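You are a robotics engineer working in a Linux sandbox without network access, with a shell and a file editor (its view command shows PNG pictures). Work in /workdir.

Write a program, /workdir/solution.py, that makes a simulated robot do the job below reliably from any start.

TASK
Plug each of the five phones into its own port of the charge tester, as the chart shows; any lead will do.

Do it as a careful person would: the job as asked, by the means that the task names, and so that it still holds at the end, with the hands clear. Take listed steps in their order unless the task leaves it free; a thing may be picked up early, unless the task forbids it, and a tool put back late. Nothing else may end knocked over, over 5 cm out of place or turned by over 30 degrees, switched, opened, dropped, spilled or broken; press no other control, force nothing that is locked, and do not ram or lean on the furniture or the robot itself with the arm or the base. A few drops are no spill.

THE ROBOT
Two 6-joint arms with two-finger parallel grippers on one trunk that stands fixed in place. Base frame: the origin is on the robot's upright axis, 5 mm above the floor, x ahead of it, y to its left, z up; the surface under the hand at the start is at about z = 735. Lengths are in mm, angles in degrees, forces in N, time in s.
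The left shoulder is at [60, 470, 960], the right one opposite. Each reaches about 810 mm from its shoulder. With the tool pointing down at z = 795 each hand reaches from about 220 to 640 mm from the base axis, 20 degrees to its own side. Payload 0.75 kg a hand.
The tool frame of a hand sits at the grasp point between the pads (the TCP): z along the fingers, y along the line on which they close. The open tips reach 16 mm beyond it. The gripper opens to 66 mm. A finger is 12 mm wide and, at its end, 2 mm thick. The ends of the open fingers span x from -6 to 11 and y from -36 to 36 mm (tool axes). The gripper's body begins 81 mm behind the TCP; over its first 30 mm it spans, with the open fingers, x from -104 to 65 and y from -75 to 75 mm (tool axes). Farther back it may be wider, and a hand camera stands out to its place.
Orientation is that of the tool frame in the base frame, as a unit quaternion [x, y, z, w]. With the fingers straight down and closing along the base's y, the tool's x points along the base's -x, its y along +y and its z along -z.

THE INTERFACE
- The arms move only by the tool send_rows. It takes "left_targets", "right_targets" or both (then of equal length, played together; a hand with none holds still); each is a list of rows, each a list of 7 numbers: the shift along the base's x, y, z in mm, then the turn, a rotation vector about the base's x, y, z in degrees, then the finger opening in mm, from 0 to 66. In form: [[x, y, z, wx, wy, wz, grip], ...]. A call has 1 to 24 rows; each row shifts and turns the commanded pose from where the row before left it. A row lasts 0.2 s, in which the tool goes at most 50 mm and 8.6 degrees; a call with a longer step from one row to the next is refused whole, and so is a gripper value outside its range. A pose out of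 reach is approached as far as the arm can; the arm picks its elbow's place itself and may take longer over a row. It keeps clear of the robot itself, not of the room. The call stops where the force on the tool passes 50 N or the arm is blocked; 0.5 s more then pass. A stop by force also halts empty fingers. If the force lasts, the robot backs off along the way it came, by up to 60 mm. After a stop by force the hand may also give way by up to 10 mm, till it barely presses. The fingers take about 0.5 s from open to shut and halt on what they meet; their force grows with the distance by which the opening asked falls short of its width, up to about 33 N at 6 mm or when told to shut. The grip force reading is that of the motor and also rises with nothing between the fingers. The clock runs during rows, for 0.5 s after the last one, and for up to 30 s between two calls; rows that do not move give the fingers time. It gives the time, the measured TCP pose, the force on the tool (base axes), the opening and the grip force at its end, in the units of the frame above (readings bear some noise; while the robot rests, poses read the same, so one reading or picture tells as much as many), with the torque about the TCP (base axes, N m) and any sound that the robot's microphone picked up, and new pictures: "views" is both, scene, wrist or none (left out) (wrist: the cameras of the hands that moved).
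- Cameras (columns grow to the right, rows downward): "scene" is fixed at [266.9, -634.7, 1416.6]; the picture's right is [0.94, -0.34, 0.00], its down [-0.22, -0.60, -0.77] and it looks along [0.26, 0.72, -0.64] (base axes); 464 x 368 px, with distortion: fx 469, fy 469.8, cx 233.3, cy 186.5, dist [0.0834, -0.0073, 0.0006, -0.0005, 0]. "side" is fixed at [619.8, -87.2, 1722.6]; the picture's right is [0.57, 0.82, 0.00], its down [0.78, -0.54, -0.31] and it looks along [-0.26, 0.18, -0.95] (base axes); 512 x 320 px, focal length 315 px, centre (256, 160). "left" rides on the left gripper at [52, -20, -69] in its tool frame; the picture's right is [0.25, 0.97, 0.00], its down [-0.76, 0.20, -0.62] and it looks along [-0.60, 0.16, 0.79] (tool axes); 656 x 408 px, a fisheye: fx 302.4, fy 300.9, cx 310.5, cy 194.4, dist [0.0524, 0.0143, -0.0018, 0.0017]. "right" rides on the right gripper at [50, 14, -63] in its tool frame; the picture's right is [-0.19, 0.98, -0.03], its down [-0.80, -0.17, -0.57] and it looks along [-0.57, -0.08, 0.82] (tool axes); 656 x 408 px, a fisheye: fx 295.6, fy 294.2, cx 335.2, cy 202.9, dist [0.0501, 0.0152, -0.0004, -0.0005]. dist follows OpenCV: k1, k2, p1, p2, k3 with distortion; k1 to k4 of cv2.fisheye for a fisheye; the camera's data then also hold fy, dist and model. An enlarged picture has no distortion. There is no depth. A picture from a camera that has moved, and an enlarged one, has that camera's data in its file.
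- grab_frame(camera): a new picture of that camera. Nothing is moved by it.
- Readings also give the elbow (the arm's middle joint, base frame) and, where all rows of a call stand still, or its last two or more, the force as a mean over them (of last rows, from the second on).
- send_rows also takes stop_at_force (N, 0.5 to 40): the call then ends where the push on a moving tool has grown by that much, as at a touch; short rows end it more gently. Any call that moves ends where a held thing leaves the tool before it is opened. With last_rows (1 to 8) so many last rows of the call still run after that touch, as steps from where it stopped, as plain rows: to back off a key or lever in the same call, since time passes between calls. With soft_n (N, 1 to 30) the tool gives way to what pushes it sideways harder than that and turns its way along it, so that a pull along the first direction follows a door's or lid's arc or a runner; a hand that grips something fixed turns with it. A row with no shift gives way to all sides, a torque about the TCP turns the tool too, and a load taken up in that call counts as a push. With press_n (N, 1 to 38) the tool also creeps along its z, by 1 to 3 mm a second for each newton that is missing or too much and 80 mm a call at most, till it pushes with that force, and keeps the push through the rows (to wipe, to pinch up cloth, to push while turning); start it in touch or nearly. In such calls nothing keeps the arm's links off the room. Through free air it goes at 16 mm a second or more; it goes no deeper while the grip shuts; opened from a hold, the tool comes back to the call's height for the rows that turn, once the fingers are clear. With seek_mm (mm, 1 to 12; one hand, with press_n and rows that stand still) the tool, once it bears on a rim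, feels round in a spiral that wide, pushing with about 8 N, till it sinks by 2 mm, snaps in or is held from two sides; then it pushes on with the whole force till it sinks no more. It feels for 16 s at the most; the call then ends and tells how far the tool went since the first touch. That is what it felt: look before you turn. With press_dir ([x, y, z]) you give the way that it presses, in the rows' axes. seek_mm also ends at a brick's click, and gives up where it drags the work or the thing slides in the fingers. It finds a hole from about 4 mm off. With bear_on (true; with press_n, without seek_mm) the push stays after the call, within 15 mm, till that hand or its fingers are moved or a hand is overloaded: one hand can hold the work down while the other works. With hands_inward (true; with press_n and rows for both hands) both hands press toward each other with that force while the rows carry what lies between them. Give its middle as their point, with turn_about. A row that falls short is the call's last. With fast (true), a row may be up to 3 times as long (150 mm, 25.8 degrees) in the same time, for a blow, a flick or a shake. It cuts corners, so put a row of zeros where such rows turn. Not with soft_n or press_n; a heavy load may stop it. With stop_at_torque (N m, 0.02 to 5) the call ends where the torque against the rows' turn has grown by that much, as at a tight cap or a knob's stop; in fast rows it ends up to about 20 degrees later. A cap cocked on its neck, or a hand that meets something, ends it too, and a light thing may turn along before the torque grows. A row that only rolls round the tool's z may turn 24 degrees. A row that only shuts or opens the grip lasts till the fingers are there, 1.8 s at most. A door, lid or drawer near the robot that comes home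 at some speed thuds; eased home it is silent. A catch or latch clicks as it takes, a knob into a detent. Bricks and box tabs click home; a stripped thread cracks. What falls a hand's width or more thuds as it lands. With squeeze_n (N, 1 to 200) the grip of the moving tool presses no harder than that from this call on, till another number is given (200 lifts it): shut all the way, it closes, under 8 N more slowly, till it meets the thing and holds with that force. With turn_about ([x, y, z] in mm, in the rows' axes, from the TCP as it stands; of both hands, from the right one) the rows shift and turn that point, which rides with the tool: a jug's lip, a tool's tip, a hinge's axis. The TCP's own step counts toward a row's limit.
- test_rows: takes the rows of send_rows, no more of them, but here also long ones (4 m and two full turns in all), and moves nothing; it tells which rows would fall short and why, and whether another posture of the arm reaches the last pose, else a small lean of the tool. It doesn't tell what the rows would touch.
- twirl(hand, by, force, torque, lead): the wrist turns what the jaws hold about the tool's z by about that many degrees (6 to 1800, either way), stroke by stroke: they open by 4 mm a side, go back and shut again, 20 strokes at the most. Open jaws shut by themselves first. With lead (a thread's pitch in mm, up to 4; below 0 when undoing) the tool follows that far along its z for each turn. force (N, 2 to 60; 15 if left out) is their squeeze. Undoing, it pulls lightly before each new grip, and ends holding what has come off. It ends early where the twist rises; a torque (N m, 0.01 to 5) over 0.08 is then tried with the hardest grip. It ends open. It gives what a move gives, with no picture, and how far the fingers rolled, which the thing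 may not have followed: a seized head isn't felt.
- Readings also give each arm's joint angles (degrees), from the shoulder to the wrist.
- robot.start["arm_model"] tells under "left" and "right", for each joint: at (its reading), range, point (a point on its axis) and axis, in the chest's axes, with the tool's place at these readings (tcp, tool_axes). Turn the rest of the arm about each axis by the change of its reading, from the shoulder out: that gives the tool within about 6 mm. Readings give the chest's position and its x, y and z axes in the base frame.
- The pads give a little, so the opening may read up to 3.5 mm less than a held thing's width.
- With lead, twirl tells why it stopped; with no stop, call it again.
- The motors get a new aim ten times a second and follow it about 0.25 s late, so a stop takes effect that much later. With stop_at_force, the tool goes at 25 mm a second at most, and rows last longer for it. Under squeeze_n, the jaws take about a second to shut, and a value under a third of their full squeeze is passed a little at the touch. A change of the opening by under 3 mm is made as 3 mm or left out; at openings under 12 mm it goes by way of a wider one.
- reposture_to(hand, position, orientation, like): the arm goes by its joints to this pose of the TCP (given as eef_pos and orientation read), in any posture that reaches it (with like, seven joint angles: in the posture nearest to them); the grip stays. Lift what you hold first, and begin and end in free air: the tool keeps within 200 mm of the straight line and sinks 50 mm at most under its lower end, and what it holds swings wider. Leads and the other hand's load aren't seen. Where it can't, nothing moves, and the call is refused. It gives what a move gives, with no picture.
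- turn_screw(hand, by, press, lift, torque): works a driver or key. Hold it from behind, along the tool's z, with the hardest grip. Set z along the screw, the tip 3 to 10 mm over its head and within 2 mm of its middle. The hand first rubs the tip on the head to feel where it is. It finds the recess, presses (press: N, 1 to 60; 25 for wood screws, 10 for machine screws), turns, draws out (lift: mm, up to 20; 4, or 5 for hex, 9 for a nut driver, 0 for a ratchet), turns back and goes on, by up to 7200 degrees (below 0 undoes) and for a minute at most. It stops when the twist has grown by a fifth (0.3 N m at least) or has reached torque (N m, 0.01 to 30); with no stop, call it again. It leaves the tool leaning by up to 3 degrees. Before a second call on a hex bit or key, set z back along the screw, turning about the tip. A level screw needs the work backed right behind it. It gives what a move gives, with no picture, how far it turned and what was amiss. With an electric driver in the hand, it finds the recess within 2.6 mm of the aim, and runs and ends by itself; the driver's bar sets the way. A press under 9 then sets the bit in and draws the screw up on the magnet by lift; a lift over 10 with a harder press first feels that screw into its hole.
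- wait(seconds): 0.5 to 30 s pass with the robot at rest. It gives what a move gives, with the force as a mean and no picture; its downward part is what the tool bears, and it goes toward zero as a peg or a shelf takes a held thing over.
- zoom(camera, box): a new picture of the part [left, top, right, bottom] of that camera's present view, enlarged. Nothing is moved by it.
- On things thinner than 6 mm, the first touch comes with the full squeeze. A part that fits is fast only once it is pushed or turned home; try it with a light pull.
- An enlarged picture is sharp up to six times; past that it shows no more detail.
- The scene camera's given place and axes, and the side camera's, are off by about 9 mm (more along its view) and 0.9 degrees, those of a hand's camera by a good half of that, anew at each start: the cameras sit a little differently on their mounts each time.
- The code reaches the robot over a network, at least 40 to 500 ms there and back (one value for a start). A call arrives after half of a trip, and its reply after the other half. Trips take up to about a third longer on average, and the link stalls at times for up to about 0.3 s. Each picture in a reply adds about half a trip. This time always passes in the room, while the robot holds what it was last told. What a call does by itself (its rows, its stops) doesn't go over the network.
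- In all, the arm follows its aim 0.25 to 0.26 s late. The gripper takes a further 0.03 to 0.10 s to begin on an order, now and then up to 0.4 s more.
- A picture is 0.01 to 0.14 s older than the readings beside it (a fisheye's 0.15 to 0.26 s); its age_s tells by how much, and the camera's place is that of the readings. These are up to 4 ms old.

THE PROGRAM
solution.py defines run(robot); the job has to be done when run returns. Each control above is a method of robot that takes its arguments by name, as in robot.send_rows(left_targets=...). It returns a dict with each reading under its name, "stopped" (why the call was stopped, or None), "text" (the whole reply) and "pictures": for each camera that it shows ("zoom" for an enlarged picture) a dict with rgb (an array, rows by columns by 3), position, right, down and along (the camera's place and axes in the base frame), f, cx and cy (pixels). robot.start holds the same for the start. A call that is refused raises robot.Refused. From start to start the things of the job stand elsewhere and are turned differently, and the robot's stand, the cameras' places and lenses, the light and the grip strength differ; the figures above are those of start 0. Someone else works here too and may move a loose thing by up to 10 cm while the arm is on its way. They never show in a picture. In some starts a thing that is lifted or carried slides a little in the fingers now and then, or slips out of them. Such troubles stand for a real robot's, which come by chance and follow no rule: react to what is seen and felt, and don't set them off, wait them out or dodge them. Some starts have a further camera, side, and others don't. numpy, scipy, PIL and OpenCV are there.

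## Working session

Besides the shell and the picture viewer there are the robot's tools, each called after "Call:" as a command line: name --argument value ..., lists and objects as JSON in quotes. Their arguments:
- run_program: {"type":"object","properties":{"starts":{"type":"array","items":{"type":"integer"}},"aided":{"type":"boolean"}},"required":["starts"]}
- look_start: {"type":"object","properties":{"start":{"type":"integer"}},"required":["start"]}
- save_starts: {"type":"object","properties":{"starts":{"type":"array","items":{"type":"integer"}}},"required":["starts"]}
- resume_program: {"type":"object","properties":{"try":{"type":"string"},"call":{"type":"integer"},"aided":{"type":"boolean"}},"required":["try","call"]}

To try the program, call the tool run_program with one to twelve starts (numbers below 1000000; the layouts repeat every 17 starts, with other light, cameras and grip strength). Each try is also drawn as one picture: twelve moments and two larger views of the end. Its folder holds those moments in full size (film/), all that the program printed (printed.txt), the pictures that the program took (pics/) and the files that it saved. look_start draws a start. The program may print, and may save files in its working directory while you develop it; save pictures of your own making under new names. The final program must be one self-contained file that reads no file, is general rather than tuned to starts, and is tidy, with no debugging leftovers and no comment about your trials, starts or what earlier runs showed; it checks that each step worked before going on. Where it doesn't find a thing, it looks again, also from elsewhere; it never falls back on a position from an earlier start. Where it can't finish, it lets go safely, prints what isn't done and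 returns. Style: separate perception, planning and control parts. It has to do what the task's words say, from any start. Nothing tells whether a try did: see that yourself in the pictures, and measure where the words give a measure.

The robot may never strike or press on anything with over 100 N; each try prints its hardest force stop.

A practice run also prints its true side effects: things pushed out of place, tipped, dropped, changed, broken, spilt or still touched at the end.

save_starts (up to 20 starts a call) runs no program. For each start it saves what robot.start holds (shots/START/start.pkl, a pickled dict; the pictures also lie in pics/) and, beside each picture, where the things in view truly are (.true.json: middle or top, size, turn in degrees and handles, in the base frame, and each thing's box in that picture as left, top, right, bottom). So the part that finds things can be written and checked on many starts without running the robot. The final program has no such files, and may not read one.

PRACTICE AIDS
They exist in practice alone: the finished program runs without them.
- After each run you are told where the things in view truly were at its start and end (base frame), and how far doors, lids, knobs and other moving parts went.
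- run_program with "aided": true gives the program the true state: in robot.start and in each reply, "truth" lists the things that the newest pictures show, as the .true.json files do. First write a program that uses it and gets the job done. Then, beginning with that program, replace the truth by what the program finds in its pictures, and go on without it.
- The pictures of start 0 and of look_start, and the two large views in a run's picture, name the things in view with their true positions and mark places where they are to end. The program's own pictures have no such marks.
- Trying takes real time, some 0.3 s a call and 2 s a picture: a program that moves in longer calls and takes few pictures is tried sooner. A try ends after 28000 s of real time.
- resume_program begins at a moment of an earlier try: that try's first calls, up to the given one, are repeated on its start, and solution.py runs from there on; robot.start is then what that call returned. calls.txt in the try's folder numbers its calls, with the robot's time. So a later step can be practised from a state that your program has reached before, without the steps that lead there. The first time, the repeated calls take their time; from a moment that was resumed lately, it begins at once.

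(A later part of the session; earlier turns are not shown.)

View /workdir/tmp/m.png

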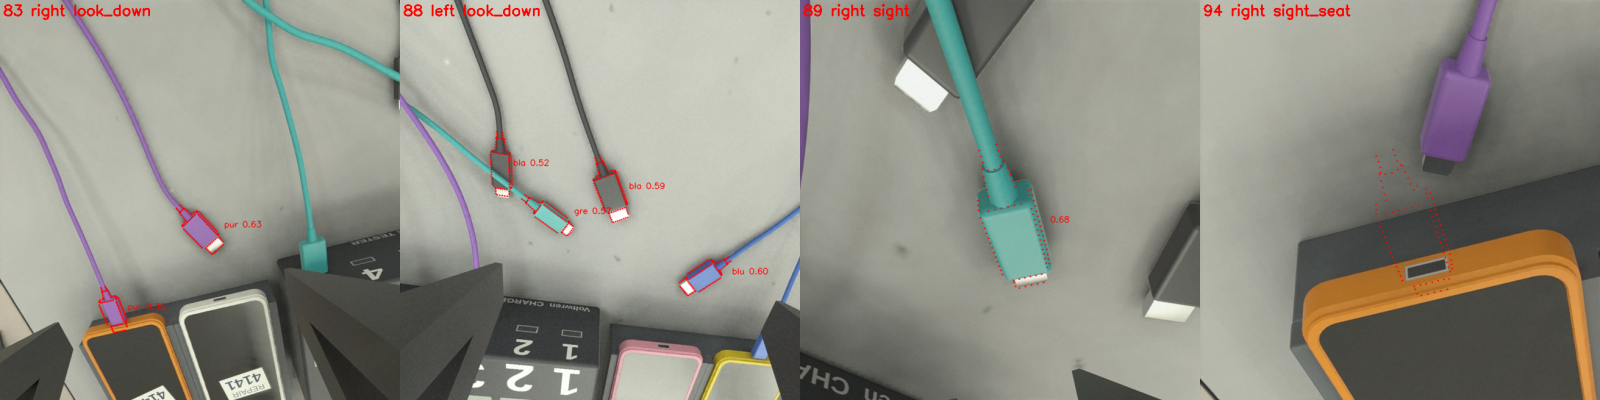

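```bash
cd /workdir && wc -l src/*.py dev/*.py && cat mk.sh
```

```text
   161 src/a_geometry.py
   267 src/b_vision.py
   190 src/c_model.py
   363 src/d_find.py
   317 src/e_plan.py
   165 src/f_arm.py
   131 src/g_survey.py
   210 src/h_handle.py
   130 src/i_job.py
    46 dev/base.py
    49 dev/ctl.py
   107 dev/debug.py
    15 dev/e10.py
   107 dev/e11.py
     9 dev/e12.py
    17 dev/e13.py
    31 dev/e14.py
    13 dev/e15.py
    17 dev/e2.py
    26 dev/e3.py
    35 dev/e4.py
    25 dev/e5.py
    27 dev/e6.py
    35 dev/e7.py
    32 dev/e8.py
    17 dev/e9.py
    25 dev/kin.py
  2567 total
#!/bin/bash
cd /workdir
if [ -z "$1" ]; then cat src/[a-z]_*.py > solution.py; else cat src/[a-y]_*.py dev/debug.py dev/$1.py > solution.py; fi
python3 -m py_compile solution.py && wc -l solution.py
```

```bash
cd /workdir && cat src/a_geometry.py src/c_model.py
```

```text
"""Plug five phones into the ports of a charge tester, as its chart shows.

Lengths are in mm, angles in degrees and forces in N. A pose is a 4 x 4 matrix. The x axis of a plug's or a
socket's pose points the way in which the plug goes in, and its z axis points up.
"""
import collections
import contextlib
import functools
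import itertools
from dataclasses import dataclass, replace

import cv2
import numpy as np
from scipy.optimize import least_squares, linear_sum_assignment
from scipy.spatial import ConvexHull, KDTree
from scipy.spatial.transform import Rotation


class Trouble(Exception):
    """A step did not work."""


class NotThere(Trouble):
    """A closer look does not show what was seen from afar."""


# ======================================================================================================================
# Geometry
# ======================================================================================================================

def unit(v):
    return v / (np.linalg.norm(v, axis=-1, keepdims=True) + 1e-12)


def rotation(vector):
    return Rotation.from_rotvec(np.array(vector, float), degrees=True).as_matrix()


def pose(place=(0, 0, 0), turn=(0, 0, 0)):
    result = np.eye(4)
    result[:3, :3], result[:3, 3] = cv2.Rodrigues(np.radians(np.array(turn, float)))[0], place
    return result


def level(place, heading):
    return pose(place, (0, 0, heading))


def raised(frame, height):
    return pose((0, 0, height)) @ frame


def bearing(vector):
    return np.degrees(np.arctan2(vector[..., 1], vector[..., 0]))


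def heading_of(frame):
    return bearing(frame[:, 0])


def wrap(angle):
    return (angle + 180) % 360 - 180


def apply(frame, points):
    return np.asarray(points, float) @ frame[:3, :3].T + frame[:3, 3]


def inverse(frame):
    return np.linalg.inv(frame)


def difference(to, start):
    """The shift and the rotation vector that lead from one pose to another."""
    turn = Rotation.from_matrix(to[:3, :3] @ start[:3, :3].T).as_rotvec(degrees=True)
    return np.r_[to[:3, 3] - start[:3, 3], turn]


def grid(*axes):
    return np.stack(np.meshgrid(*axes, indexing="ij"), -1).reshape(-1, len(axes)).astype(float)


DOWN = pose(turn=(0, 180, 0))
CORNER = np.array([8.0, 0, 16])


def hand_pose(place, heading, lean):
    """The pose of a tool whose fingers lean ahead and have their lowest corners to either side of a place."""
    return level(place, heading) @ pose(turn=(0, -lean, 0)) @ DOWN @ pose(-CORNER)


class Solid:
    """A convex body, given by its corners."""

    def __init__(self, corners):
        self.planes = np.unique(ConvexHull(corners).equations.round(6), axis=0)

    def hides(self, eye, points, margins=0):
        normals, offsets = self.planes[:, :3], self.planes[:, 3] - np.reshape(margins, (-1, 1))
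        rate = (points - eye) @ normals.T
        crossing = -(normals @ eye + offsets) / np.where(np.abs(rate) < 1e-9, 1e-9, rate)
        enters = np.where(rate < 0, crossing, 0).max(1)
        leaves = np.where(rate < 0, np.inf, crossing).min(1)
        return enters < np.minimum(leaves, 1)

    def distance(self, points):
        return (points @ self.planes[:, :3].T + self.planes[:, 3]).max(-1)


class Chain:
    """Kinematics of one six-joint arm."""
    JOINTS = [0, 1, 3, 4, 5, 6]

    def __init__(self, model, chest):
        self.zero = np.array(model["at"])[self.JOINTS]
        self.limits = np.array(model["range"])[self.JOINTS]
        self.points = np.array(model["point"])[self.JOINTS] + chest
        self.axes = unit(np.array(model["axis"])[self.JOINTS])
        self.tool = pose(np.array(model["tcp"]) + chest)
        self.tool[:3, :3] = Rotation.from_matrix(np.array(model["tool_axes"]).T).as_matrix()

    def links(self, angles):
        """The tool's pose, and each joint's axis and a point on it."""
        frame, axes, points = np.eye(4), [], []
        for axis, point, change in zip(self.axes, self.points, angles - self.zero):
            axes.append(frame[:3, :3] @ axis)
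            points.append(frame[:3, :3] @ point + frame[:3, 3])
            joint = pose(turn=axis * change)
            joint[:3, 3] = point - joint[:3, :3] @ point
            frame = frame @ joint
        return frame @ self.tool, np.array(axes), np.array(points)

    def forward(self, angles):
        return self.links(angles)[0]

    def jacobian(self, angles, spot=(0, 0, 0)):
        """Shift of a spot in the tool, and turn of the tool, for a degree of each joint."""
        tool, axes, points = self.links(angles)
        return np.vstack([np.radians(np.cross(axes, apply(tool, spot) - points)).T, axes.T])

    def weight(self, angles):
        """The torque (N m) of the arm's own weight on each joint."""
        tool, axes, points = self.links(angles)
        torque = np.zeros(6)
        for mass, place, joints in ((0.75, points[2], 2), (0.45, points[4], 3), (0.85, apply(tool, (8, 0, -90)), 6)):
            torque[:joints] -= 9.81e-3 * mass * np.cross(axes, place - points)[:joints, 2]
        return torque

    def solve(self, target, angles):
        """The joint angles near the given ones that bring the tool to a pose, or None."""
        angles = np.array(angles, float)
        for _ in range(40):
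            error = difference(target, self.forward(angles))
            if np.abs(error).max() < 1e-3:
                return angles
            jacobian = self.jacobian(angles)
            step = np.linalg.solve(jacobian.T @ jacobian + 1e-6 * np.eye(6), jacobian.T @ error)
            angles += step * min(1, 20 / np.abs(step).max())
        return None


# ======================================================================================================================
# Perception: where the arms truly are
# ======================================================================================================================

class TrueArm:
    """An arm whose links are off from the motors' angles, by a fixed amount and by yielding to their weight."""
    SPREAD = np.array([0.8, 0.6, 0.8, 2.5, 1.2, 3.5] + [0.06, 0.12, 0.8, 0.8] + [0.7] * 3 + [0.3] * 3)
    LEAST_ELBOW, LEAST_BEND, MOST_ROLL = 20, 7, 132
    ROOM = np.array([7, 1.2, 8, 7, 7, 7])

    def __init__(self, chain):
        self.chain, self.errors = chain, np.zeros(len(self.SPREAD))
        self.low, self.high = (chain.limits + (2.3, -2.3)).T
        self.low[2:5], self.high[3] = (self.LEAST_ELBOW, -self.MOST_ROLL, self.LEAST_BEND), self.MOST_ROLL
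        self.wrist = apply(inverse(chain.tool), chain.points[4])
        self.stretch = self.span(chain.forward(self.low))

    def span(self, tool):
        """The distance from the shoulder to the wrist."""
        return np.linalg.norm(tool[..., :3, :3] @ self.wrist + tool[..., :3, 3] - self.chain.points[1], axis=-1)

    def effects(self, angles):
        """The turn of each link for a unit of each error of the joints."""
        return np.c_[np.eye(6), np.diag(self.chain.weight(angles))[:, 1:5]]

    def offsets(self, angles):
        return self.effects(angles) @ self.errors[:-6]

    @property
    def fingers(self):
        return pose(self.errors[-6:-3], self.errors[-3:])

    def tool(self, angles):
        return self.chain.forward(angles + self.offsets(angles)) @ self.fingers

    def sensitivity(self, angles, spot):
        """The shift of a spot in the tool's frame for a unit of each error."""
        links = angles + self.offsets(angles)
        axes = self.chain.forward(links)[:3, :3]
        return np.c_[self.chain.jacobian(links, spot)[:3] @ self.effects(angles), axes,
                     axes @ np.radians(np.cross(np.eye(3), spot)).T]

    def solve(self, target, near, room=0.0):
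        """The motor angles for a true pose, or None where that is out of reach or the wrist nearly straight."""
        links = self.chain.solve(target @ inverse(self.fingers), near)
        if links is None:
            return None
        angles = links - self.offsets(links - self.offsets(links))
        return angles if self.room(angles) > room else None

    def room(self, angles):
        """How far the joints are from the ends of their ways, where 1 is ample."""
        return (np.minimum(angles - self.low, self.high - angles) / self.ROOM).min()

    def reaches(self, *targets, room=1.0):
        """Whether the arm, coming from above, gets to each of some poses."""
        if max(map(self.span, targets)) > self.stretch:
            return False
        angles = self.chain.zero
        for target in targets:
            path = self.path(angles, [target], 200)
            if path is None or self.room(path[-1]) < room:
                return False
            angles = path[-1]
        return True

    def path(self, angles, targets, step):
        """Motor angles along straight lines through true poses, or None."""
        path, start = [angles], self.tool(angles)
        for target in targets:
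            change = difference(target, start)
            count = int(max(np.linalg.norm(change[:3]), 4.5 * np.linalg.norm(change[3:])) / step) + 1
            for part in np.arange(1, count + 1) / count:
                between = pose(turn=change[3:] * part) @ start
                between[:3, 3] = start[:3, 3] + change[:3] * part
                angles = self.solve(between, path[-1])
                if angles is not None:
                    path.append(angles)
            if angles is None:
                return None
            start = target
        return path[1:]


@dataclass(eq=False)
class Socket:
    kind: Kind
    name: str
    frame: np.ndarray = None
    lead: str = None
    home: bool = False
    skew: float = 0

    def entry(self, side):
        """How a plug stands in the mouth: straight, unless the arm on that side only reaches it a little askew."""
        return pose(turn=-side * self.skew * np.array([1, 0, 1]))


class Rig:
    """The row of ports and phones. Every sighting of a socket refines the row and the models of both arms."""
    PORT_PITCH, PORT_HEIGHT = 32, 42

    def __init__(self, models, first, last):
        self.models, self.sightings = models, []
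        self.ports = [Socket(WIDE, f"port {number}") for number in range(1, 6)]
        self.phones, self.slim_scales = [], [1.0]
        heading = np.degrees(np.arctan2(last[0] - first[0], first[1] - last[1]))
        self.guess = np.r_[(first + last) / 2, heading, self.PORT_PITCH, 0, 0]
        self.spread = np.array([100, 100, 15, 30, 3, 8, 4.0])
        self.values = self.guess.copy()
        self.lay_out()

    @property
    def sockets(self):
        return self.ports + self.phones

    @property
    def frame(self):
        return level(self.values[:3], self.values[3])

    @property
    def table(self):
        return self.values[2] - self.PORT_HEIGHT * self.scale(WIDE)

    def scale(self, kind):
        return self.values[4] / self.PORT_PITCH if kind is WIDE else np.median(self.slim_scales)

    @property
    def span(self):
        return self.values[8::3].min() - 50, self.values[8::3].max() + 50

    def front(self, across, part=0.0):
        """How far the tester's or the racks' front lies behind the ports at a part of its height, and that height."""
        tester, overhang = np.abs(across) < 2.75 * self.values[4], 10 * (part < 0.6)
        return np.where(tester, 0, self.values[5] - 1 + overhang), part * np.where(tester, 72 * self.scale(WIDE), 48)

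    def covers(self, places, margin=0):
        """Whether places on the table lie under the tester or a rack."""
        behind, across, _ = np.moveaxis(apply(inverse(self.frame), places), -1, 0)
        return (behind > self.front(across)[0] - margin) & (across > self.span[0]) & (across < self.span[1])

    def places(self, values):
        """The values are the middle port's place, the row's heading, the ports' pitch, how far the phones lie
        behind and above the ports, and each phone's own offset."""
        ports = np.outer(2 - np.arange(5), (0, values[4], 0))
        phones = values[7:].reshape(-1, 3) + (values[5], 0, values[6])
        return apply(level(values[:3], values[3]), np.vstack([ports, phones]))

    def lay_out(self):
        for socket, place in zip(self.sockets, self.places(self.values)):
            socket.frame = level(place, self.values[3])

    def add_phone(self, across):
        self.phones.append(Socket(SLIM, "phone"))
        self.guess, self.values = np.r_[self.guess, 0, across, 0], np.r_[self.values, 0, across, 0]
        self.spread = np.r_[self.spread, 1, 30, 0.2]
        self.lay_out()
        return self.phones[-1]

    def note(self, arm, view, socket, place):
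        """Keep the line of sight to a socket, in the frame of the tool."""
        eye, spot = apply(inverse(view.tool), [view.eye, place])
        across = np.linalg.svd([spot - eye])[2][1:]
        self.sightings.append((arm.model, arm.angles, socket, eye, across / (0.15 + 0.001 * np.linalg.norm(spot - eye))))

    def adjust(self):
        size = len(TrueArm.SPREAD)
        spread = np.r_[np.tile(TrueArm.SPREAD, len(self.models)), self.spread]
        for _ in range(3):
            places = self.places(self.values)
            rates = np.array([self.places(self.values + step) - places for step in 0.01 * np.eye(len(self.values))]) / 0.01
            rows = [np.diag(1 / spread)]
            misses = [np.concatenate([model.errors for model in self.models] + [self.values - self.guess]) / spread]
            for model, angles, socket, eye, across in self.sightings:
                index, first, tool = self.sockets.index(socket), size * self.models.index(model), model.tool(angles)
                spot = apply(inverse(tool), places[index])
                row = np.zeros((3, len(spread)))
                row[:, first:first + size] = -model.sensitivity(angles, spot)
                row[:, -len(self.values):] = rates[:, index].T
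                miss = across @ (spot - eye)
                trust = (1 + miss @ miss / 4) ** -0.25
                rows.append(trust * across @ tool[:3, :3].T @ row)
                misses.append(trust * miss)
            step = -np.linalg.lstsq(np.vstack(rows), np.concatenate(misses), rcond=None)[0]
            for model, part in zip(self.models, step[:-len(self.values)].reshape(-1, size)):
                model.errors = model.errors + part
            self.values = self.values + step[-len(self.values):]
        self.lay_out()
```

```bash
cd /workdir && cat src/b_vision.py
```

```text
# ======================================================================================================================
# Perception: pictures, and fitting the outlines of known shapes to them
# ======================================================================================================================

def sample(image, pixels):
    flat = pixels.reshape(-1, pixels.shape[-2], 2).astype(np.float32)
    values = cv2.remap(image, flat, None, cv2.INTER_LINEAR)
    return values.reshape(pixels.shape[:-1] + image.shape[2:])


class View:
    """An undistorted picture, with the pose of its camera and of the tool that carries the camera."""

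    def __init__(self, picture, camera, tool=None):
        self.rgb = picture["rgb"].astype(np.float32)
        self.size = np.array(self.rgb.shape[1::-1])
        self.focal, self.centre = picture["f"], np.array([picture["cx"], picture["cy"]])
        self.camera, self.tool = camera, tool
        self._edges = {}

    @property
    def eye(self):
        return self.camera[:3, 3]

    def project(self, points):
        seen = (points - self.eye) @ self.camera[:3, :3]
        return seen[..., :2] / np.maximum(seen[..., 2:], 1e-3) * self.focal + self.centre

    def shows(self, points, margin=2):
        pixels = self.project(points)
        return ((pixels > margin) & (pixels < self.size - 1 - margin)).all(-1)

    def on_level(self, pixels, height):
        flat = (np.asarray(pixels, float) - self.centre) / self.focal
        rays = np.concatenate([flat, np.ones_like(flat[..., :1])], -1) @ self.camera[:3, :3].T
        return self.eye + rays * (height - self.eye[2]) / np.minimum(rays[..., 2:], -0.05)

    def colours(self, points):
        return sample(self.rgb, self.project(points))

    def edges(self, blur):
        """The direction of the edge at each pixel, as a vector at twice its angle that is about 1 long on any edge
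        which stands out from the grain, whatever its contrast."""
        if not self._edges:
            smooth = cv2.GaussianBlur(self.rgb, (0, 0), 1.2)
            dx, dy = (cv2.Scharr(smooth, -1, *order) / 32 for order in ((1, 0), (0, 1)))
            xx, yy, xy = (dx * dx).sum(2), (dy * dy).sum(2), (dx * dy).sum(2)
            energy = xx + yy
            floor = 8 * np.median(energy) + 1 + 0.5 * cv2.dilate(energy, np.ones((5, 5), np.uint8))
            self._edges[0] = np.dstack([xx - yy, 2 * xy]) * (1.5 / (energy + floor))[..., None].astype(np.float32)
        if blur not in self._edges:
            self._edges[blur] = cv2.GaussianBlur(self._edges[0], (0, 0), blur)
        return self._edges[blur]

    def trace(self, shape, frame, scale=1.0):
        """The points of a shape's outline that are in sight, with their pixels, normals and weights."""
        points, tangents, weights = shape.outline(apply(inverse(frame), self.eye) / scale)
        pixels = self.project(apply(frame, points * scale))
        along = self.project(apply(frame, (points + 0.01 * tangents) * scale)) - pixels
        weights = weights * np.linalg.norm(along, axis=1)
        return points, pixels, unit(along)[:, ::-1] * (1, -1), weights / weights.clip(0).sum()


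def doubled(normals):
    return np.c_[normals[:, 0] ** 2 - normals[:, 1] ** 2, 2 * normals[:, 0] * normals[:, 1]]


def strokes(lines, spacing):
    """Points along (start, end, weight) lines, with the piece of line and the weight that each stands for."""
    starts, ends, weights = (np.array(part, float) for part in zip(*lines))
    counts = np.maximum(1, np.round(np.linalg.norm(ends - starts, axis=1) / spacing)).astype(int)
    line = np.repeat(np.arange(len(counts)), counts)
    pieces = ((ends - starts) / counts[:, None])[line]
    rank = np.arange(len(line)) - np.repeat(np.cumsum(counts) - counts, counts)
    return starts[line] + pieces * (rank[:, None] + 0.5), pieces, weights[line]


@dataclass
class Fit:
    frame: np.ndarray
    scale: float
    quality: float

    @property
    def place(self):
        return self.frame[:3, 3]


def align(sights, frame, spread, scale=1.0, count=250):
    """Fit a shape to one or more (view, shape) pairs by an annealed search round a first guess.

    spread tells how far the guess may be off: three shifts and three turns in its own axes, and its relative size.
    """
    spread = np.array(spread, float)
    free = np.diag(spread)[spread > 0]
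    chance = np.random.default_rng(0)

    def placed(guess):
        change = guess @ free
        return frame @ pose(change[:3], change[3:6]), scale * (1 + change[6])

    def pixels_of(view, points, guesses):
        changes = guesses @ free
        turned = points @ rotation(changes[:, 3:6]).transpose(0, 2, 1) * scale * (1 + changes[:, 6, None, None])
        return view.project(apply(frame, turned + changes[:, None, :3]))

    def scores(traces, guesses, blur):
        return np.mean([np.tensordot(sample(view.edges(blur), pixels_of(view, points, guesses)),
                                     doubled(normals) * weights[:, None], 2)
                        for view, (points, _, normals, weights) in traces], 0)

    best, step = np.zeros((1, len(free))), None
    while step is None or step > 0.15:
        traces = [(view, view.trace(shape, *placed(best[0]))) for view, shape in sights]
        metric = 0
        for view, (points, pixels, normals, weights) in traces:
            rates = ((pixels_of(view, points, best[0] + 1e-3 * np.eye(len(free))) - pixels) * normals).sum(2) * 1e3
            metric = metric + (rates * weights) @ rates.T / len(traces)
        if step is None:
            step = max(np.sqrt(np.trace(metric)) / 4, 1.5)
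            guesses = chance.normal(size=(5 * count, len(free)))
        else:
            scatter = np.linalg.inv(metric * len(free) / step ** 2 + 4 * np.eye(len(free)))
            guesses = best[chance.integers(len(best), size=count)]
            guesses = guesses + chance.normal(size=guesses.shape) @ np.linalg.cholesky(scatter).T
            step *= 0.72
        guesses = np.vstack([best, guesses])
        blur = 2 ** int(np.clip(np.round(np.log2(step)), 0, 3))
        merit = scores(traces, guesses, blur) * np.hypot(1, blur / 1.5) - 0.004 * (guesses ** 2).sum(1)
        best = guesses[np.argsort(-merit)[:25 if step > 1.5 else 8]]
    return Fit(*placed(best[0]), scores(traces, best[:1], 1)[0])


def scan(view, shape, height, headings, scale=1.0, tiles=3, most=12):
    """Rough poses of a level shape at a known height, wherever the picture resembles it; the best come first."""
    reach = 48
    edges = cv2.copyMakeBorder(view.edges(2)[::2, ::2], *[reach] * 4, cv2.BORDER_CONSTANT)
    rows, columns = (np.linspace(0, n - 2 * reach, tiles + 1).astype(int) for n in edges.shape[:2])
    scores = np.zeros((len(headings), rows[-1], columns[-1]), np.float32)
    for (top, bottom), (left, right) in itertools.product(zip(rows, rows[1:]), zip(columns, columns[1:])):
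        middle = np.array([left + right, top + bottom])
        for index, heading in enumerate(headings):
            _, pixels, normals, weights = view.trace(shape, level(view.on_level(middle, height), heading), scale)
            cells = np.clip(np.round((pixels - middle) / 2).astype(int), -reach, reach) + reach
            (u, v), (width, depth) = cells.min(0), np.ptp(cells, axis=0)
            pattern = np.zeros((depth + 1, width + 1, 2), np.float32)
            np.add.at(pattern, (cells[:, 1] - v, cells[:, 0] - u), doubled(normals) * weights[:, None])
            window = edges[top + v:bottom + v + depth, left + u:right + u + width]
            scores[index, top:bottom, left:right] = cv2.matchTemplate(window, pattern, cv2.TM_CCORR)
    peak = scores.max(0)
    spots = np.argwhere((peak == cv2.dilate(peak, np.ones((7, 7), np.uint8))) & (peak > 0.12))
    spots = sorted(spots, key=lambda spot: -peak[tuple(spot)])[:most]
    return [level(view.on_level((2 * u, 2 * v), height), headings[scores[:, v, u].argmax()]) for v, u in spots]


# ======================================================================================================================
# Perception: the shapes of fingers, sockets and plugs
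# ======================================================================================================================

class Fingers:
    """The ends of both fingers in the tool's frame, at a given opening."""
    RIM = np.array([[13.75, 15.05, -14], [7.85, 1.8, 16], [8, 0, 16], [-2.1, 0, 16], [-12.6, 2.9, -14]])
    SOLID = Solid(np.vstack([RIM, [[-2.1, 1.8, 16], [-12.6, 15.05, -14], [14, 2.9, -14]]]))

    def __init__(self, opening):
        self.offset = np.array([0, opening / 2, 0])

    def outline(self, eye):
        rims = [(self.RIM + self.offset) * (1, side, 1) for side in (1, -1)]
        return strokes([(a, b, 1) for rim in rims for a, b in zip(rim, rim[1:])], 1.5)

    def hide(self, eye, points):
        return np.any([self.SOLID.hides(eye * flip - self.offset, points * flip - self.offset)
                       for flip in ((1, 1, 1), (1, -1, 1))], 0)


class Rim:
    """The frame round a socket's mouth."""

    def __init__(self, width, height, border):
        lines = []
        for extra in (0, border):
            corners = np.array([[0, 1, 1], [0, -1, 1], [0, -1, -1], [0, 1, -1]]) * (0, width / 2 + extra,
                                                                                    height / 2 + extra)
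            lines += [(a, b, 1 + (a[1] == b[1])) for a, b in zip(corners, np.roll(corners, 1, 0))]
        self.lines = strokes(lines, 1.2)

    def outline(self, eye):
        return self.lines


class PlugShape:
    """A rounded body about the origin, with a tapered metal nose ahead of it and a sleeve and the cord behind."""
    ROUNDING, TAPER, SLEEVE, COLLAR, NECK, CORD = 1.65, 1.55, 8.0, 3.2, 2.4, 1.8

    def __init__(self, body, nose):
        self.half, self.nose = np.array(body) / 2, np.array(nose) * (1, 0.5, 0.5)
        self.reach = self.half[0] + self.nose[0]
        self.core = Solid(grid((1, -1), (1, -1), (1, -1)) * (self.half - 0.5))
        ring = np.array([[0, np.cos(a), np.sin(a)] for a in np.arange(6) * np.pi / 3])
        self.sleeve = Solid(np.vstack([ring * 3.4 - (self.half[0], 0, 0), ring * 2.2 - (self.half[0] + 14, 0, 0)]))
        self.parts = [Solid(grid((1, -1), (1, -1), (1, -1)) * self.half),
                      Solid(grid((0, self.reach), (1, -1), (1, -1)) * (1, *self.nose[1:])),
                      Solid(np.vstack([ring * 3.6 - (self.half[0], 0, 0), ring * 2.6 - (self.half[0] + 22, 0, 0)]))]

    def body_lines(self, eye):
        lines, axes = [], np.eye(3)
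        for i, j, k in ((0, 1, 2), (1, 2, 0), (2, 0, 1)):
            for one, other in itertools.product((axes[j], -axes[j]), (axes[k], -axes[k])):
                middle = (one + other) * (self.half - self.ROUNDING)
                a, b = (eye - middle) @ one, (eye - middle) @ other
                if max(a, b) > 0:
                    crease = min(a, b) > 0
                    bulge = one + other if crease else one * abs(b) + other * abs(a)
                    middle = middle + self.ROUNDING * bulge / np.sqrt(bulge @ bulge)
                    span = axes[i] * (self.half[i] - self.ROUNDING)
                    lines.append((middle - span, middle + span, 0.3 if crease else 1))
        return lines

    def nose_lines(self, eye):
        front, (_, y, z), end = self.half[0], self.nose, self.reach - self.TAPER
        left, right = (z if abs(eye[1]) < y or side * eye[1] < 0 else -z for side in (1, -1))
        return [((front, y, left), (end, y, left), 0.6), ((front, -y, right), (end, -y, right), 0.6),
                ((end, y, z), (end, -y, z), 0.6)]

    def tail_lines(self, eye):
        back, neck = np.array([-self.half[0], 0, 0]), np.array([-self.half[0] - self.SLEEVE, 0, 0])
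        up, aside = unit(np.array([[0, eye[1], eye[2]], [0, eye[2], -eye[1]]]))
        lines = []
        for out in (aside, -aside):
            lines += [(back + out * self.COLLAR, neck + out * self.NECK, 1),
                      (neck + out * self.CORD, neck + out * self.CORD - (4, 0, 0), 0.4)]
        arc = [neck + self.NECK * (aside * np.cos(a) + up * np.sin(a)) for a in np.linspace(0, np.pi, 6)]
        return lines + [(a, b, 0.7) for a, b in zip(arc, arc[1:])]

    def outline(self, eye):
        body, rest = strokes(self.body_lines(eye), 1.5), strokes(self.nose_lines(eye) + self.tail_lines(eye), 1.5)
        seen = ~np.r_[self.sleeve.hides(eye, body[0]), self.core.hides(eye, rest[0])]
        return tuple(np.concatenate(parts)[seen] for parts in zip(body, rest))


class PlainTopped:
    """A plug's shape for searching: edges along its top count against it, since cords have them."""

    def __init__(self, shape):
        x, y, z = shape.half
        self.shape = shape
        self.top = strokes([((3 - x, across, z), (x - 3, across, z), -0.7) for across in np.linspace(3 - y, y - 3, 3)], 3)

    def outline(self, eye):
        points, tangents, weights = self.shape.outline(eye)
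        weights = weights * (1 + (np.abs(tangents[:, 0]) < 1e-6))
        return tuple(np.concatenate(parts) for parts in zip((points, tangents, weights), self.top))


@dataclass(eq=False)
class Kind:
    """A kind of plug and the socket that takes it, at their nominal size."""
    name: str
    plug: PlugShape
    rim: Rim


WIDE = Kind("wide", PlugShape((24.3, 16, 9.2), (9, 12.1, 4.5)), Rim(13.25, 5.7, 0.65))
SLIM = Kind("slim", PlugShape((23, 12, 7.8), (6.5, 8.2, 2.6)), Rim(9.1, 3.45, 0.55))
```

```bash
cd /workdir && cat src/d_find.py
```

```text
# ======================================================================================================================
# Perception: finding things
# ======================================================================================================================

TABLE_GUESS = 737
PHONE_SOCKET_HEIGHT = 39.5
CORD_STEP = 8


class BehindFingers:
    """A shape, less what the fingers hide of it."""

    def __init__(self, shape, frame, view, opening):
        self.shape, self.to_tool, self.fingers = shape, inverse(view.tool) @ frame, Fingers(opening)

    def outline(self, eye):
        points, tangents, weights = self.shape.outline(eye)
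        hidden = self.fingers.hide(apply(self.to_tool, eye), apply(self.to_tool, points))
        return points, tangents, weights * np.where(hidden, 0.01, 1)


def in_sight(view, points, opening):
    to_tool = inverse(view.tool)
    return view.shows(points) & ~Fingers(opening).hide(apply(to_tool, view.eye), apply(to_tool, points))


def find_fingers(views, openings):
    """Where the fingers are seen, in the frame in which the tool is thought to be."""
    sights = [(view, Fingers(opening)) for view, opening in zip(views, openings)]
    for view in views:
        view.camera = inverse(view.tool) @ view.camera
    rough = align(sights, np.eye(4), [5, 5, 5, 0, 0, 0, 0], count=500)
    return align(sights, rough.frame, [0.5, 0.5, 0.5, 0.7, 0.7, 0.7, 0])


def find_rims(view, kind, height, headings):
    fits = [align([(view, kind.rim)], frame, [1, 1, 0, 0, 0, 7, 0.07], count=80)
            for frame in scan(view, kind.rim, height, headings, tiles=5, most=20)]
    return [fit for fit in fits if fit.quality > 0.42]


def find_ports(views):
    """Five evenly spaced rims in a row, from left to right, each as (view, place); None if there are none."""
    found = [(view, fit.place) for view in views
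             for fit in find_rims(view, WIDE, TABLE_GUESS + Rig.PORT_HEIGHT, [-20, -7, 7, 20])]
    places = np.array([place for _, place in found])
    best, least = None, 7
    for first, last in itertools.permutations(places, 2):
        length = np.linalg.norm(first - last)
        if 3.2 < length / Rig.PORT_PITCH < 5 and first[1] - last[1] > 0.75 * length:
            gaps = np.linalg.norm(np.linspace(first, last, 5)[:, None] - places, axis=2)
            if gaps.min(1).sum() < least:
                best, least = [found[index] for index in gaps.argmin(1)], gaps.min(1).sum()
    return best


def case_colour(view, frame):
    return np.median(view.colours(apply(frame, grid((0,), (-18, -14, -10, 10, 14, 18), (-2, 0, 2)))), 0)


def find_phones(view, rig):
    """The sockets of phones that lie in line with the ports, each as (place, colour of the case)."""
    found = []
    for fit in find_rims(view, SLIM, rig.table + PHONE_SOCKET_HEIGHT, [heading_of(rig.frame)]):
        behind, across, _ = apply(inverse(rig.frame), fit.place)
        case = case_colour(view, fit.frame)
        mouth = np.median(view.colours(apply(fit.frame, grid((0,), (-3, -1, 1, 3), (-0.7, 0, 0.7)))), 0)
        if abs(behind) < 22 and abs(across) > 100 and case.max() > 1.25 * mouth.max() + 8:
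            found.append((fit.place, case))
    return found


def find_socket(view, socket, scale, opening, spread, least=0.7):
    """The fit of a socket near its expected place, or None where too little of it shows."""
    if in_sight(view, apply(socket.frame, socket.kind.rim.lines[0] * 1.2), opening).mean() < least:
        return None
    shape = BehindFingers(socket.kind.rim, socket.frame, view, opening)
    fit = align([(view, shape)], socket.frame, [0, spread, spread, 0.7, 0, 0, 0.02], scale, count=400)
    return fit if fit.quality > 0.47 else None


def chroma(colour):
    """Hue and saturation as a point in a plane."""
    hue, saturation, _ = cv2.cvtColor(np.float32([[colour]]), cv2.COLOR_RGB2HSV)[0, 0]
    return saturation * np.array([np.cos(np.radians(hue)), np.sin(np.radians(hue))])


def read_chart(view):
    """The colours of the chart's column of five swatches, from the top down; None if it doesn't show."""
    plain = (np.linalg.norm(view.edges(1), axis=2) < 0.25).astype(np.uint8)
    _, labels, stats, middles = cv2.connectedComponentsWithStats(plain, connectivity=4)
    patches = []
    for label in np.flatnonzero((stats[:, 4] > 150) & (stats[:, 4] < 9000)):
        sides = sorted(cv2.minAreaRect(np.argwhere(labels == label))[1])
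        if stats[label, 4] > 0.78 * sides[0] * sides[1] and 1.4 * sides[0] < sides[1] < 4.5 * sides[0]:
            patches.append(label)
    down = -unit(view.camera[2, :2])
    best, least = None, 0.1
    for top, bottom in itertools.permutations(patches, 2):
        span = middles[bottom] - middles[top]
        if unit(span) @ down > 0.8:
            gaps = np.linalg.norm(np.linspace(middles[top], middles[bottom], 5)[:, None] - middles[patches], axis=2)
            column = np.array(patches)[gaps.argmin(1)]
            unevenness = gaps.min(1).max() / np.linalg.norm(span)
            if unevenness < least and stats[column, 4].max() < 2.2 * stats[column, 4].min():
                colours = [np.median(view.rgb[labels == label], 0) for label in column]
                if min(np.linalg.norm(chroma(a) - chroma(b)) for a, b in itertools.combinations(colours, 2)) > 0.1:
                    best, least = colours, unevenness
    return best


def match_colours(swatches, cases):
    """For each swatch, the index of the phone of that colour."""
    costs = [[np.sum((chroma(swatch) - chroma(case)) ** 2) for case in cases] for swatch in swatches]
    return linear_sum_assignment(costs)[1]


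@dataclass(eq=False)
class Plug:
    """A loose plug. Its marks are the spots near it and its cord where something else lies, in its own frame."""
    kind: Kind
    colour: str
    frame: np.ndarray
    scale: float
    merit: float = 0
    cord: np.ndarray = None
    marks: np.ndarray = None

    @property
    def place(self):
        return self.frame[:3, 3]

    @property
    def half(self):
        return self.kind.plug.half * self.scale

    @property
    def corners(self):
        x, y, z = self.half
        return apply(self.frame, grid((-x - 5, 0, x + 5), (-y, y), (z,)))

    @property
    def footprint(self):
        x, y, _ = self.half
        return apply(self.frame, grid(np.arange(-x, x + 6), np.linspace(-y, y, 14), (0,)))

    @property
    def pivot(self):
        """The place on the cord round which the plug swings when it is moved."""
        return self.cord[np.linalg.norm(self.cord - self.place, axis=1).argmax()]

    def off_cord(self, points):
        spine = np.vstack([self.place, self.cord])[:, :2]
        return KDTree(np.linspace(spine[:-1], spine[1:], 8).reshape(-1, 2)).query(points[:, :2])[0]

    def __str__(self):
        return f"{self.colour} {self.kind.name} plug"


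def table_colour(view, place):
    spots = grid(np.arange(-35, 36, 5), np.arange(-35, 36, 5), (-4,)) + place
    colours = view.colours(spots)[view.shows(spots)]
    return np.median(colours[colours.sum(1) >= np.percentile(colours.sum(1), 40)], 0)


def colour_name(colours, table):
    hue, saturation, value = cv2.cvtColor(np.float32([[np.median(colours, 0) / (table + 1)]]), cv2.COLOR_RGB2HSV)[0, 0]
    if saturation < 0.25 or saturation * value < 0.14:
        return "black" if value < 0.63 else "white"
    names = ("red", "orange", "yellow", "green", "blue", "purple", "pink", "red")
    return names[np.searchsorted((12, 40, 75, 202, 242, 305, 345), hue)]


def follow_cord(view, start, heights):
    """Points along the cord that leaves a sleeve's end backwards, at given heights, and how clearly it shows."""
    own = np.median(view.colours(apply(start, grid(np.arange(-4, 8), (-0.5, 0.5), (0,)))), 0)
    tolerance = 0.45 * np.linalg.norm(table_colour(view, start[:3, 3]) - own) + 22
    turns = np.array([-32, -21, -12, -5, 0, 5, 12, 21, 32])
    paths, headings, merits = start[None, None, :3, 3], np.array([heading_of(start) + 180]), np.zeros(1)
    for height in heights:
        paths, merits = np.repeat(paths, len(turns), 0), np.add.outer(merits, -(turns / 60) ** 2).ravel()
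        headings = np.add.outer(headings, turns).ravel()
        along, across, _ = rotation(np.outer(headings, (0, 0, 1)))[:, None].transpose(3, 0, 1, 2)
        pieces = paths[:, -1:] * (1, 1, 0) + (0, 0, height) + along * np.linspace(2, CORD_STEP, 4)[:, None]
        normals = -doubled(unit(view.project(pieces[:, -1]) - view.project(pieces[:, 0])))[:, None]
        rims = [(sample(view.edges(2), view.project(pieces + across * side)) * normals).sum(2) for side in (1.8, -1.8)]
        likeness = np.exp(-np.sum((view.colours(pieces) - own) ** 2, 2) / tolerance ** 2)
        gains = np.where(view.shows(pieces, 6), likeness * (0.1 + 2 * np.minimum(*rims).clip(0)),
                         merits[:, None] / paths.shape[1])
        merits = merits + gains.mean(1)
        best = np.argsort(-merits)
        _, distinct = np.unique(np.c_[pieces[best, -1] // 1.5, headings[best] // 10], axis=0, return_index=True)
        best = best[np.sort(distinct)[:150]]
        paths, headings, merits = np.concatenate([paths, pieces[:, -1:]], 1)[best], headings[best], merits[best]
    return paths[0], merits[0] / len(heights)


def sag(lengths):
    """How high a cord hangs above the table at so many mm from a plug that is plugged in."""
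    part = np.clip(lengths / 150, 0, 1)
    return 2 + 39 * (1 - part) ** 3 * (1 + 3 * part)


def judge_plug(view, kind, fit, scale):
    """The plug that a fit stands for. Its sleeve tells its colour, since its flat top may mirror the light."""
    x, y, z = kind.plug.half * fit.scale
    table = table_colour(view, fit.place)
    top, sleeve = (colour_name(view.colours(apply(fit.frame, spots)), table)
                   for spots in (grid(np.linspace(3 - x, x - 3, 6), np.linspace(2.5 - y, y - 2.5, 5), (z,)),
                                 grid(-x - np.arange(2, 9), (-0.8, 0, 0.8), (1,))))
    return Plug(kind, sleeve, fit.frame, scale, fit.quality - 0.12 * (top != sleeve) - 0.06 * (sleeve == "white"))


def find_plugs(view, rig, opening, known):
    """The plugs in a view of the table; those that are known are looked for with special care."""
    candidates = []
    for kind in (WIDE, SLIM):
        shape, scale = PlainTopped(kind.plug), rig.scale(kind)
        height = rig.table + kind.plug.half[2] * scale
        guesses = [(frame, 1.5) for frame in scan(view, shape, height, np.arange(-180, 180, 10), scale, 4, 36)]
        guesses += [(level((*plug.place[:2], height), heading_of(plug.frame)), 3) for plug in known if plug.kind is kind]
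        for frame, spread in guesses:
            if not rig.covers(frame[:3, 3]) and in_sight(view, Plug(kind, "", frame, scale).corners, opening).all():
                fit = align([(view, shape)], frame, [spread, spread, 0, 0, 0, 6, 0.015], scale, count=100)
                candidates.append(judge_plug(view, kind, fit, scale))
    plugs = []
    for plug in sorted(candidates, key=lambda plug: -plug.merit):
        if plug.merit > 0.26 and all(np.linalg.norm(plug.place - other.place) > 11 for other in plugs):
            plug.cord, merit = follow_cord(view, plug.frame @ pose((-plug.half[0] - 8, 0, 0)), [rig.table + 2.5] * 20)
            plug.merit += 0.25 * min(merit - 0.8, 0.15)
            plugs += [plug] * int(plug.merit > 0.28)
    return plugs


def find_marks(view, rig, opening):
    """The spots of the table at which something narrow lies, and for each how far it may be a shadow's fringe."""
    shrink = 1.5 * np.linalg.norm(view.on_level(view.centre, rig.table) - view.eye) / view.focal
    image = cv2.GaussianBlur(cv2.resize(view.rgb, None, fx=shrink, fy=shrink, interpolation=cv2.INTER_AREA), (0, 0), 0.7)
    broad, thin = (cv2.getStructuringElement(cv2.MORPH_ELLIPSE, (n, n)) for n in (35, 11))
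    ground = cv2.medianBlur(image.astype(np.uint8), 75) + np.float32(1)
    share = image / np.minimum(cv2.morphologyEx(image, cv2.MORPH_CLOSE, broad) + 1, 1.1 * ground)
    grey = image.mean(2)
    coloured = (share.min(2) < 0.72 * share.max(2)) & (np.ptp(share, axis=2) > 0.15)
    bright = (grey > 1.07 * cv2.morphologyEx(grey, cv2.MORPH_OPEN, thin)) & (grey > 0.97 * ground.mean(2))
    mask = cv2.morphologyEx(np.uint8(coloured | bright | (share.mean(2) < 0.52)), cv2.MORPH_OPEN, np.ones((2, 2)))
    _, labels, stats, _ = cv2.connectedComponentsWithStats(mask)
    rows, columns = np.nonzero(mask & (stats[labels, 4] > 60))
    spots = view.on_level(np.c_[columns, rows] / shrink - 0.5, rig.table + 2)
    keep = in_sight(view, spots, opening - 2) & ~rig.covers(spots, 3)
    return spots[keep], np.where(coloured[rows, columns], 1.3, 3)[keep]


class Bench:
    """What is known of the loose plugs and of all else that lies on the table."""

    def __init__(self, rig):
        self.rig, self.candidates, self.mistaken = rig, [], []
        self.marks, self.watched, self.hanging = np.zeros((0, 3)), [], {}

    def trace_hanging(self, view, opening):
        for socket in self.hanging:
            if in_sight(view, apply(socket.frame, grid((-22, -36), (0,), (0,))), opening).all():
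                heights = self.rig.table + sag(CORD_STEP * np.arange(1, 25))
                cord, merit = follow_cord(view, socket.frame @ pose((-31, 0, 0)), heights)
                if merit > 0.5 and view.shows(cord[:11]).all():
                    self.hanging[socket] = cord

    def take_in(self, view, opening, place):
        plugs = find_plugs(view, self.rig, opening, self.candidates)
        marks, fringes = find_marks(view, self.rig, opening)
        for plug in plugs:
            plug.merit -= 0.08 * sum(np.linalg.norm(plug.place - place) < 8 for place in self.mistaken)
            distances, to_plug = plug.off_cord(marks), inverse(plug.frame)
            near = (distances > 2.6 + fringes) & (distances < 32)
            spots = apply(to_plug, marks[near])
            own = np.any([part.hides(apply(to_plug, view.eye) / plug.scale, spots / plug.scale, fringes[near])
                          for part in plug.kind.plug.parts], 0)
            others = [apply(to_plug, other.footprint) for other in plugs if other is not plug and other.merit > 0.4]
            plug.marks = np.vstack([spots[~own], *others])
        central = [plug for plug in plugs if np.linalg.norm(plug.place - place) < 100]
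        kept = [old for old in self.candidates if np.linalg.norm(old.place - place) > (
            100 if in_sight(view, old.corners, opening).all() else 30)]
        self.candidates = []
        for plug in central + sorted(kept + plugs, key=lambda plug: -plug.merit):
            if all(np.linalg.norm(other.place - plug.place) > 11 for other in self.candidates):
                self.candidates.append(plug)
        self.marks = np.vstack([self.marks[~in_sight(view, self.marks, opening)], marks[::4]]
                               + [plug.footprint[::2] for plug in plugs])
        self.trace_hanging(view, opening)
        self.watched.append(place)

    def is_fresh(self, place):
        """Whether a place was looked at from above since anything was last touched."""
        return any(np.linalg.norm((place - other)[:2]) < 50 for other in self.watched)

    def loose_plugs(self):
        """The best candidate of each colour and kind that is not plugged in."""
        seated = [(socket.lead, socket.kind) for socket in self.rig.sockets]
        best = {(plug.colour, plug.kind): plug for plug in sorted(self.candidates, key=lambda plug: plug.merit)}
        return [plug for key, plug in best.items() if key not in seated]


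def fit_plug(views, opening, plug, frame, spread):
    return align([(view, BehindFingers(plug.kind.plug, frame, view, opening)) for view in views], frame, spread,
                 plug.scale)


def find_lying_plug(views, opening, plug, spread):
    """A loose plug's pose, near the one that it was thought to have; None if it doesn't show. It may rest on a cord."""
    best, most = None, 0.33
    for roll, pitch in ((0, 0), (0, 10), (0, -10), (18, 0), (-18, 0)):
        tilted = roll != 0 or pitch != 0
        fit = fit_plug(views, opening, plug, plug.frame @ pose((-tilted, 0, 2 * tilted), (roll, pitch, 0)), spread)
        if fit.quality - 0.05 * tilted > most:
            best, most = fit.frame, fit.quality - 0.05 * tilted
        if most > 0.5:
            break
    return best


def find_held_plug(view, opening, plug, hold):
    """A held plug's pose in the tool's frame, near the one that it had; None if it doesn't show."""
    best, most = None, 0.33
    for ahead, pitch in ((0, 0), (0, -9), (0, 9), (4, 0), (-4, 0), (0, -20), (0, 20)):
        guess = view.tool @ hold @ pose((ahead, 0, 0), (0, pitch, 0))
        fit = fit_plug([view], opening, plug, guess, [1.2, 0.3, 0.8, 0.8, 2.5, 0.8, 0])
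        merit = fit.quality - 0.004 * np.linalg.norm(difference(fit.frame, view.tool @ hold))
        if merit > most:
            best, most = inverse(view.tool) @ fit.frame, merit
        if most > 0.55:
            break
    return best


class Noseless:
    """The shape of a plug that is plugged in."""

    def __init__(self, shape):
        self.shape = shape

    def outline(self, eye):
        outline = self.shape.outline(eye)
        return tuple(part[outline[0][:, 0] < self.shape.half[0] + 0.2] for part in outline)


def find_seated_plug(view, socket, scale):
    """The pose of the front of a plug's body in the frame of its socket, or None if the socket is empty."""
    front = pose((socket.kind.plug.half[0] * scale, 0, 0))
    best, most = None, 0.33
    for out, turn, droop in ((0, 0, 0), (4, 0, 4), (4, 12, 4), (4, -12, 4), (10, 0, 0), (17, 0, 0), (25, 0, 0)):
        guess = socket.frame @ pose((-out, 0, 0), (0, -droop, turn)) @ inverse(front)
        spread = [2, 1, 0.5, 1, 2, 4, 0.005] if out else [1.5, 0.8, 0.25, 1, 1, 1, 0.005]
        fit = align([(view, Noseless(socket.kind.plug))], guess, spread, scale)
        merit = fit.quality - 0.05 * (out > 0)
        if merit > most:
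            best, most = inverse(socket.frame) @ fit.frame @ front, merit
    return best


def is_home(seat):
    return seat is not None and seat[0, 3] > -0.8 and abs(heading_of(seat)) < 4
```

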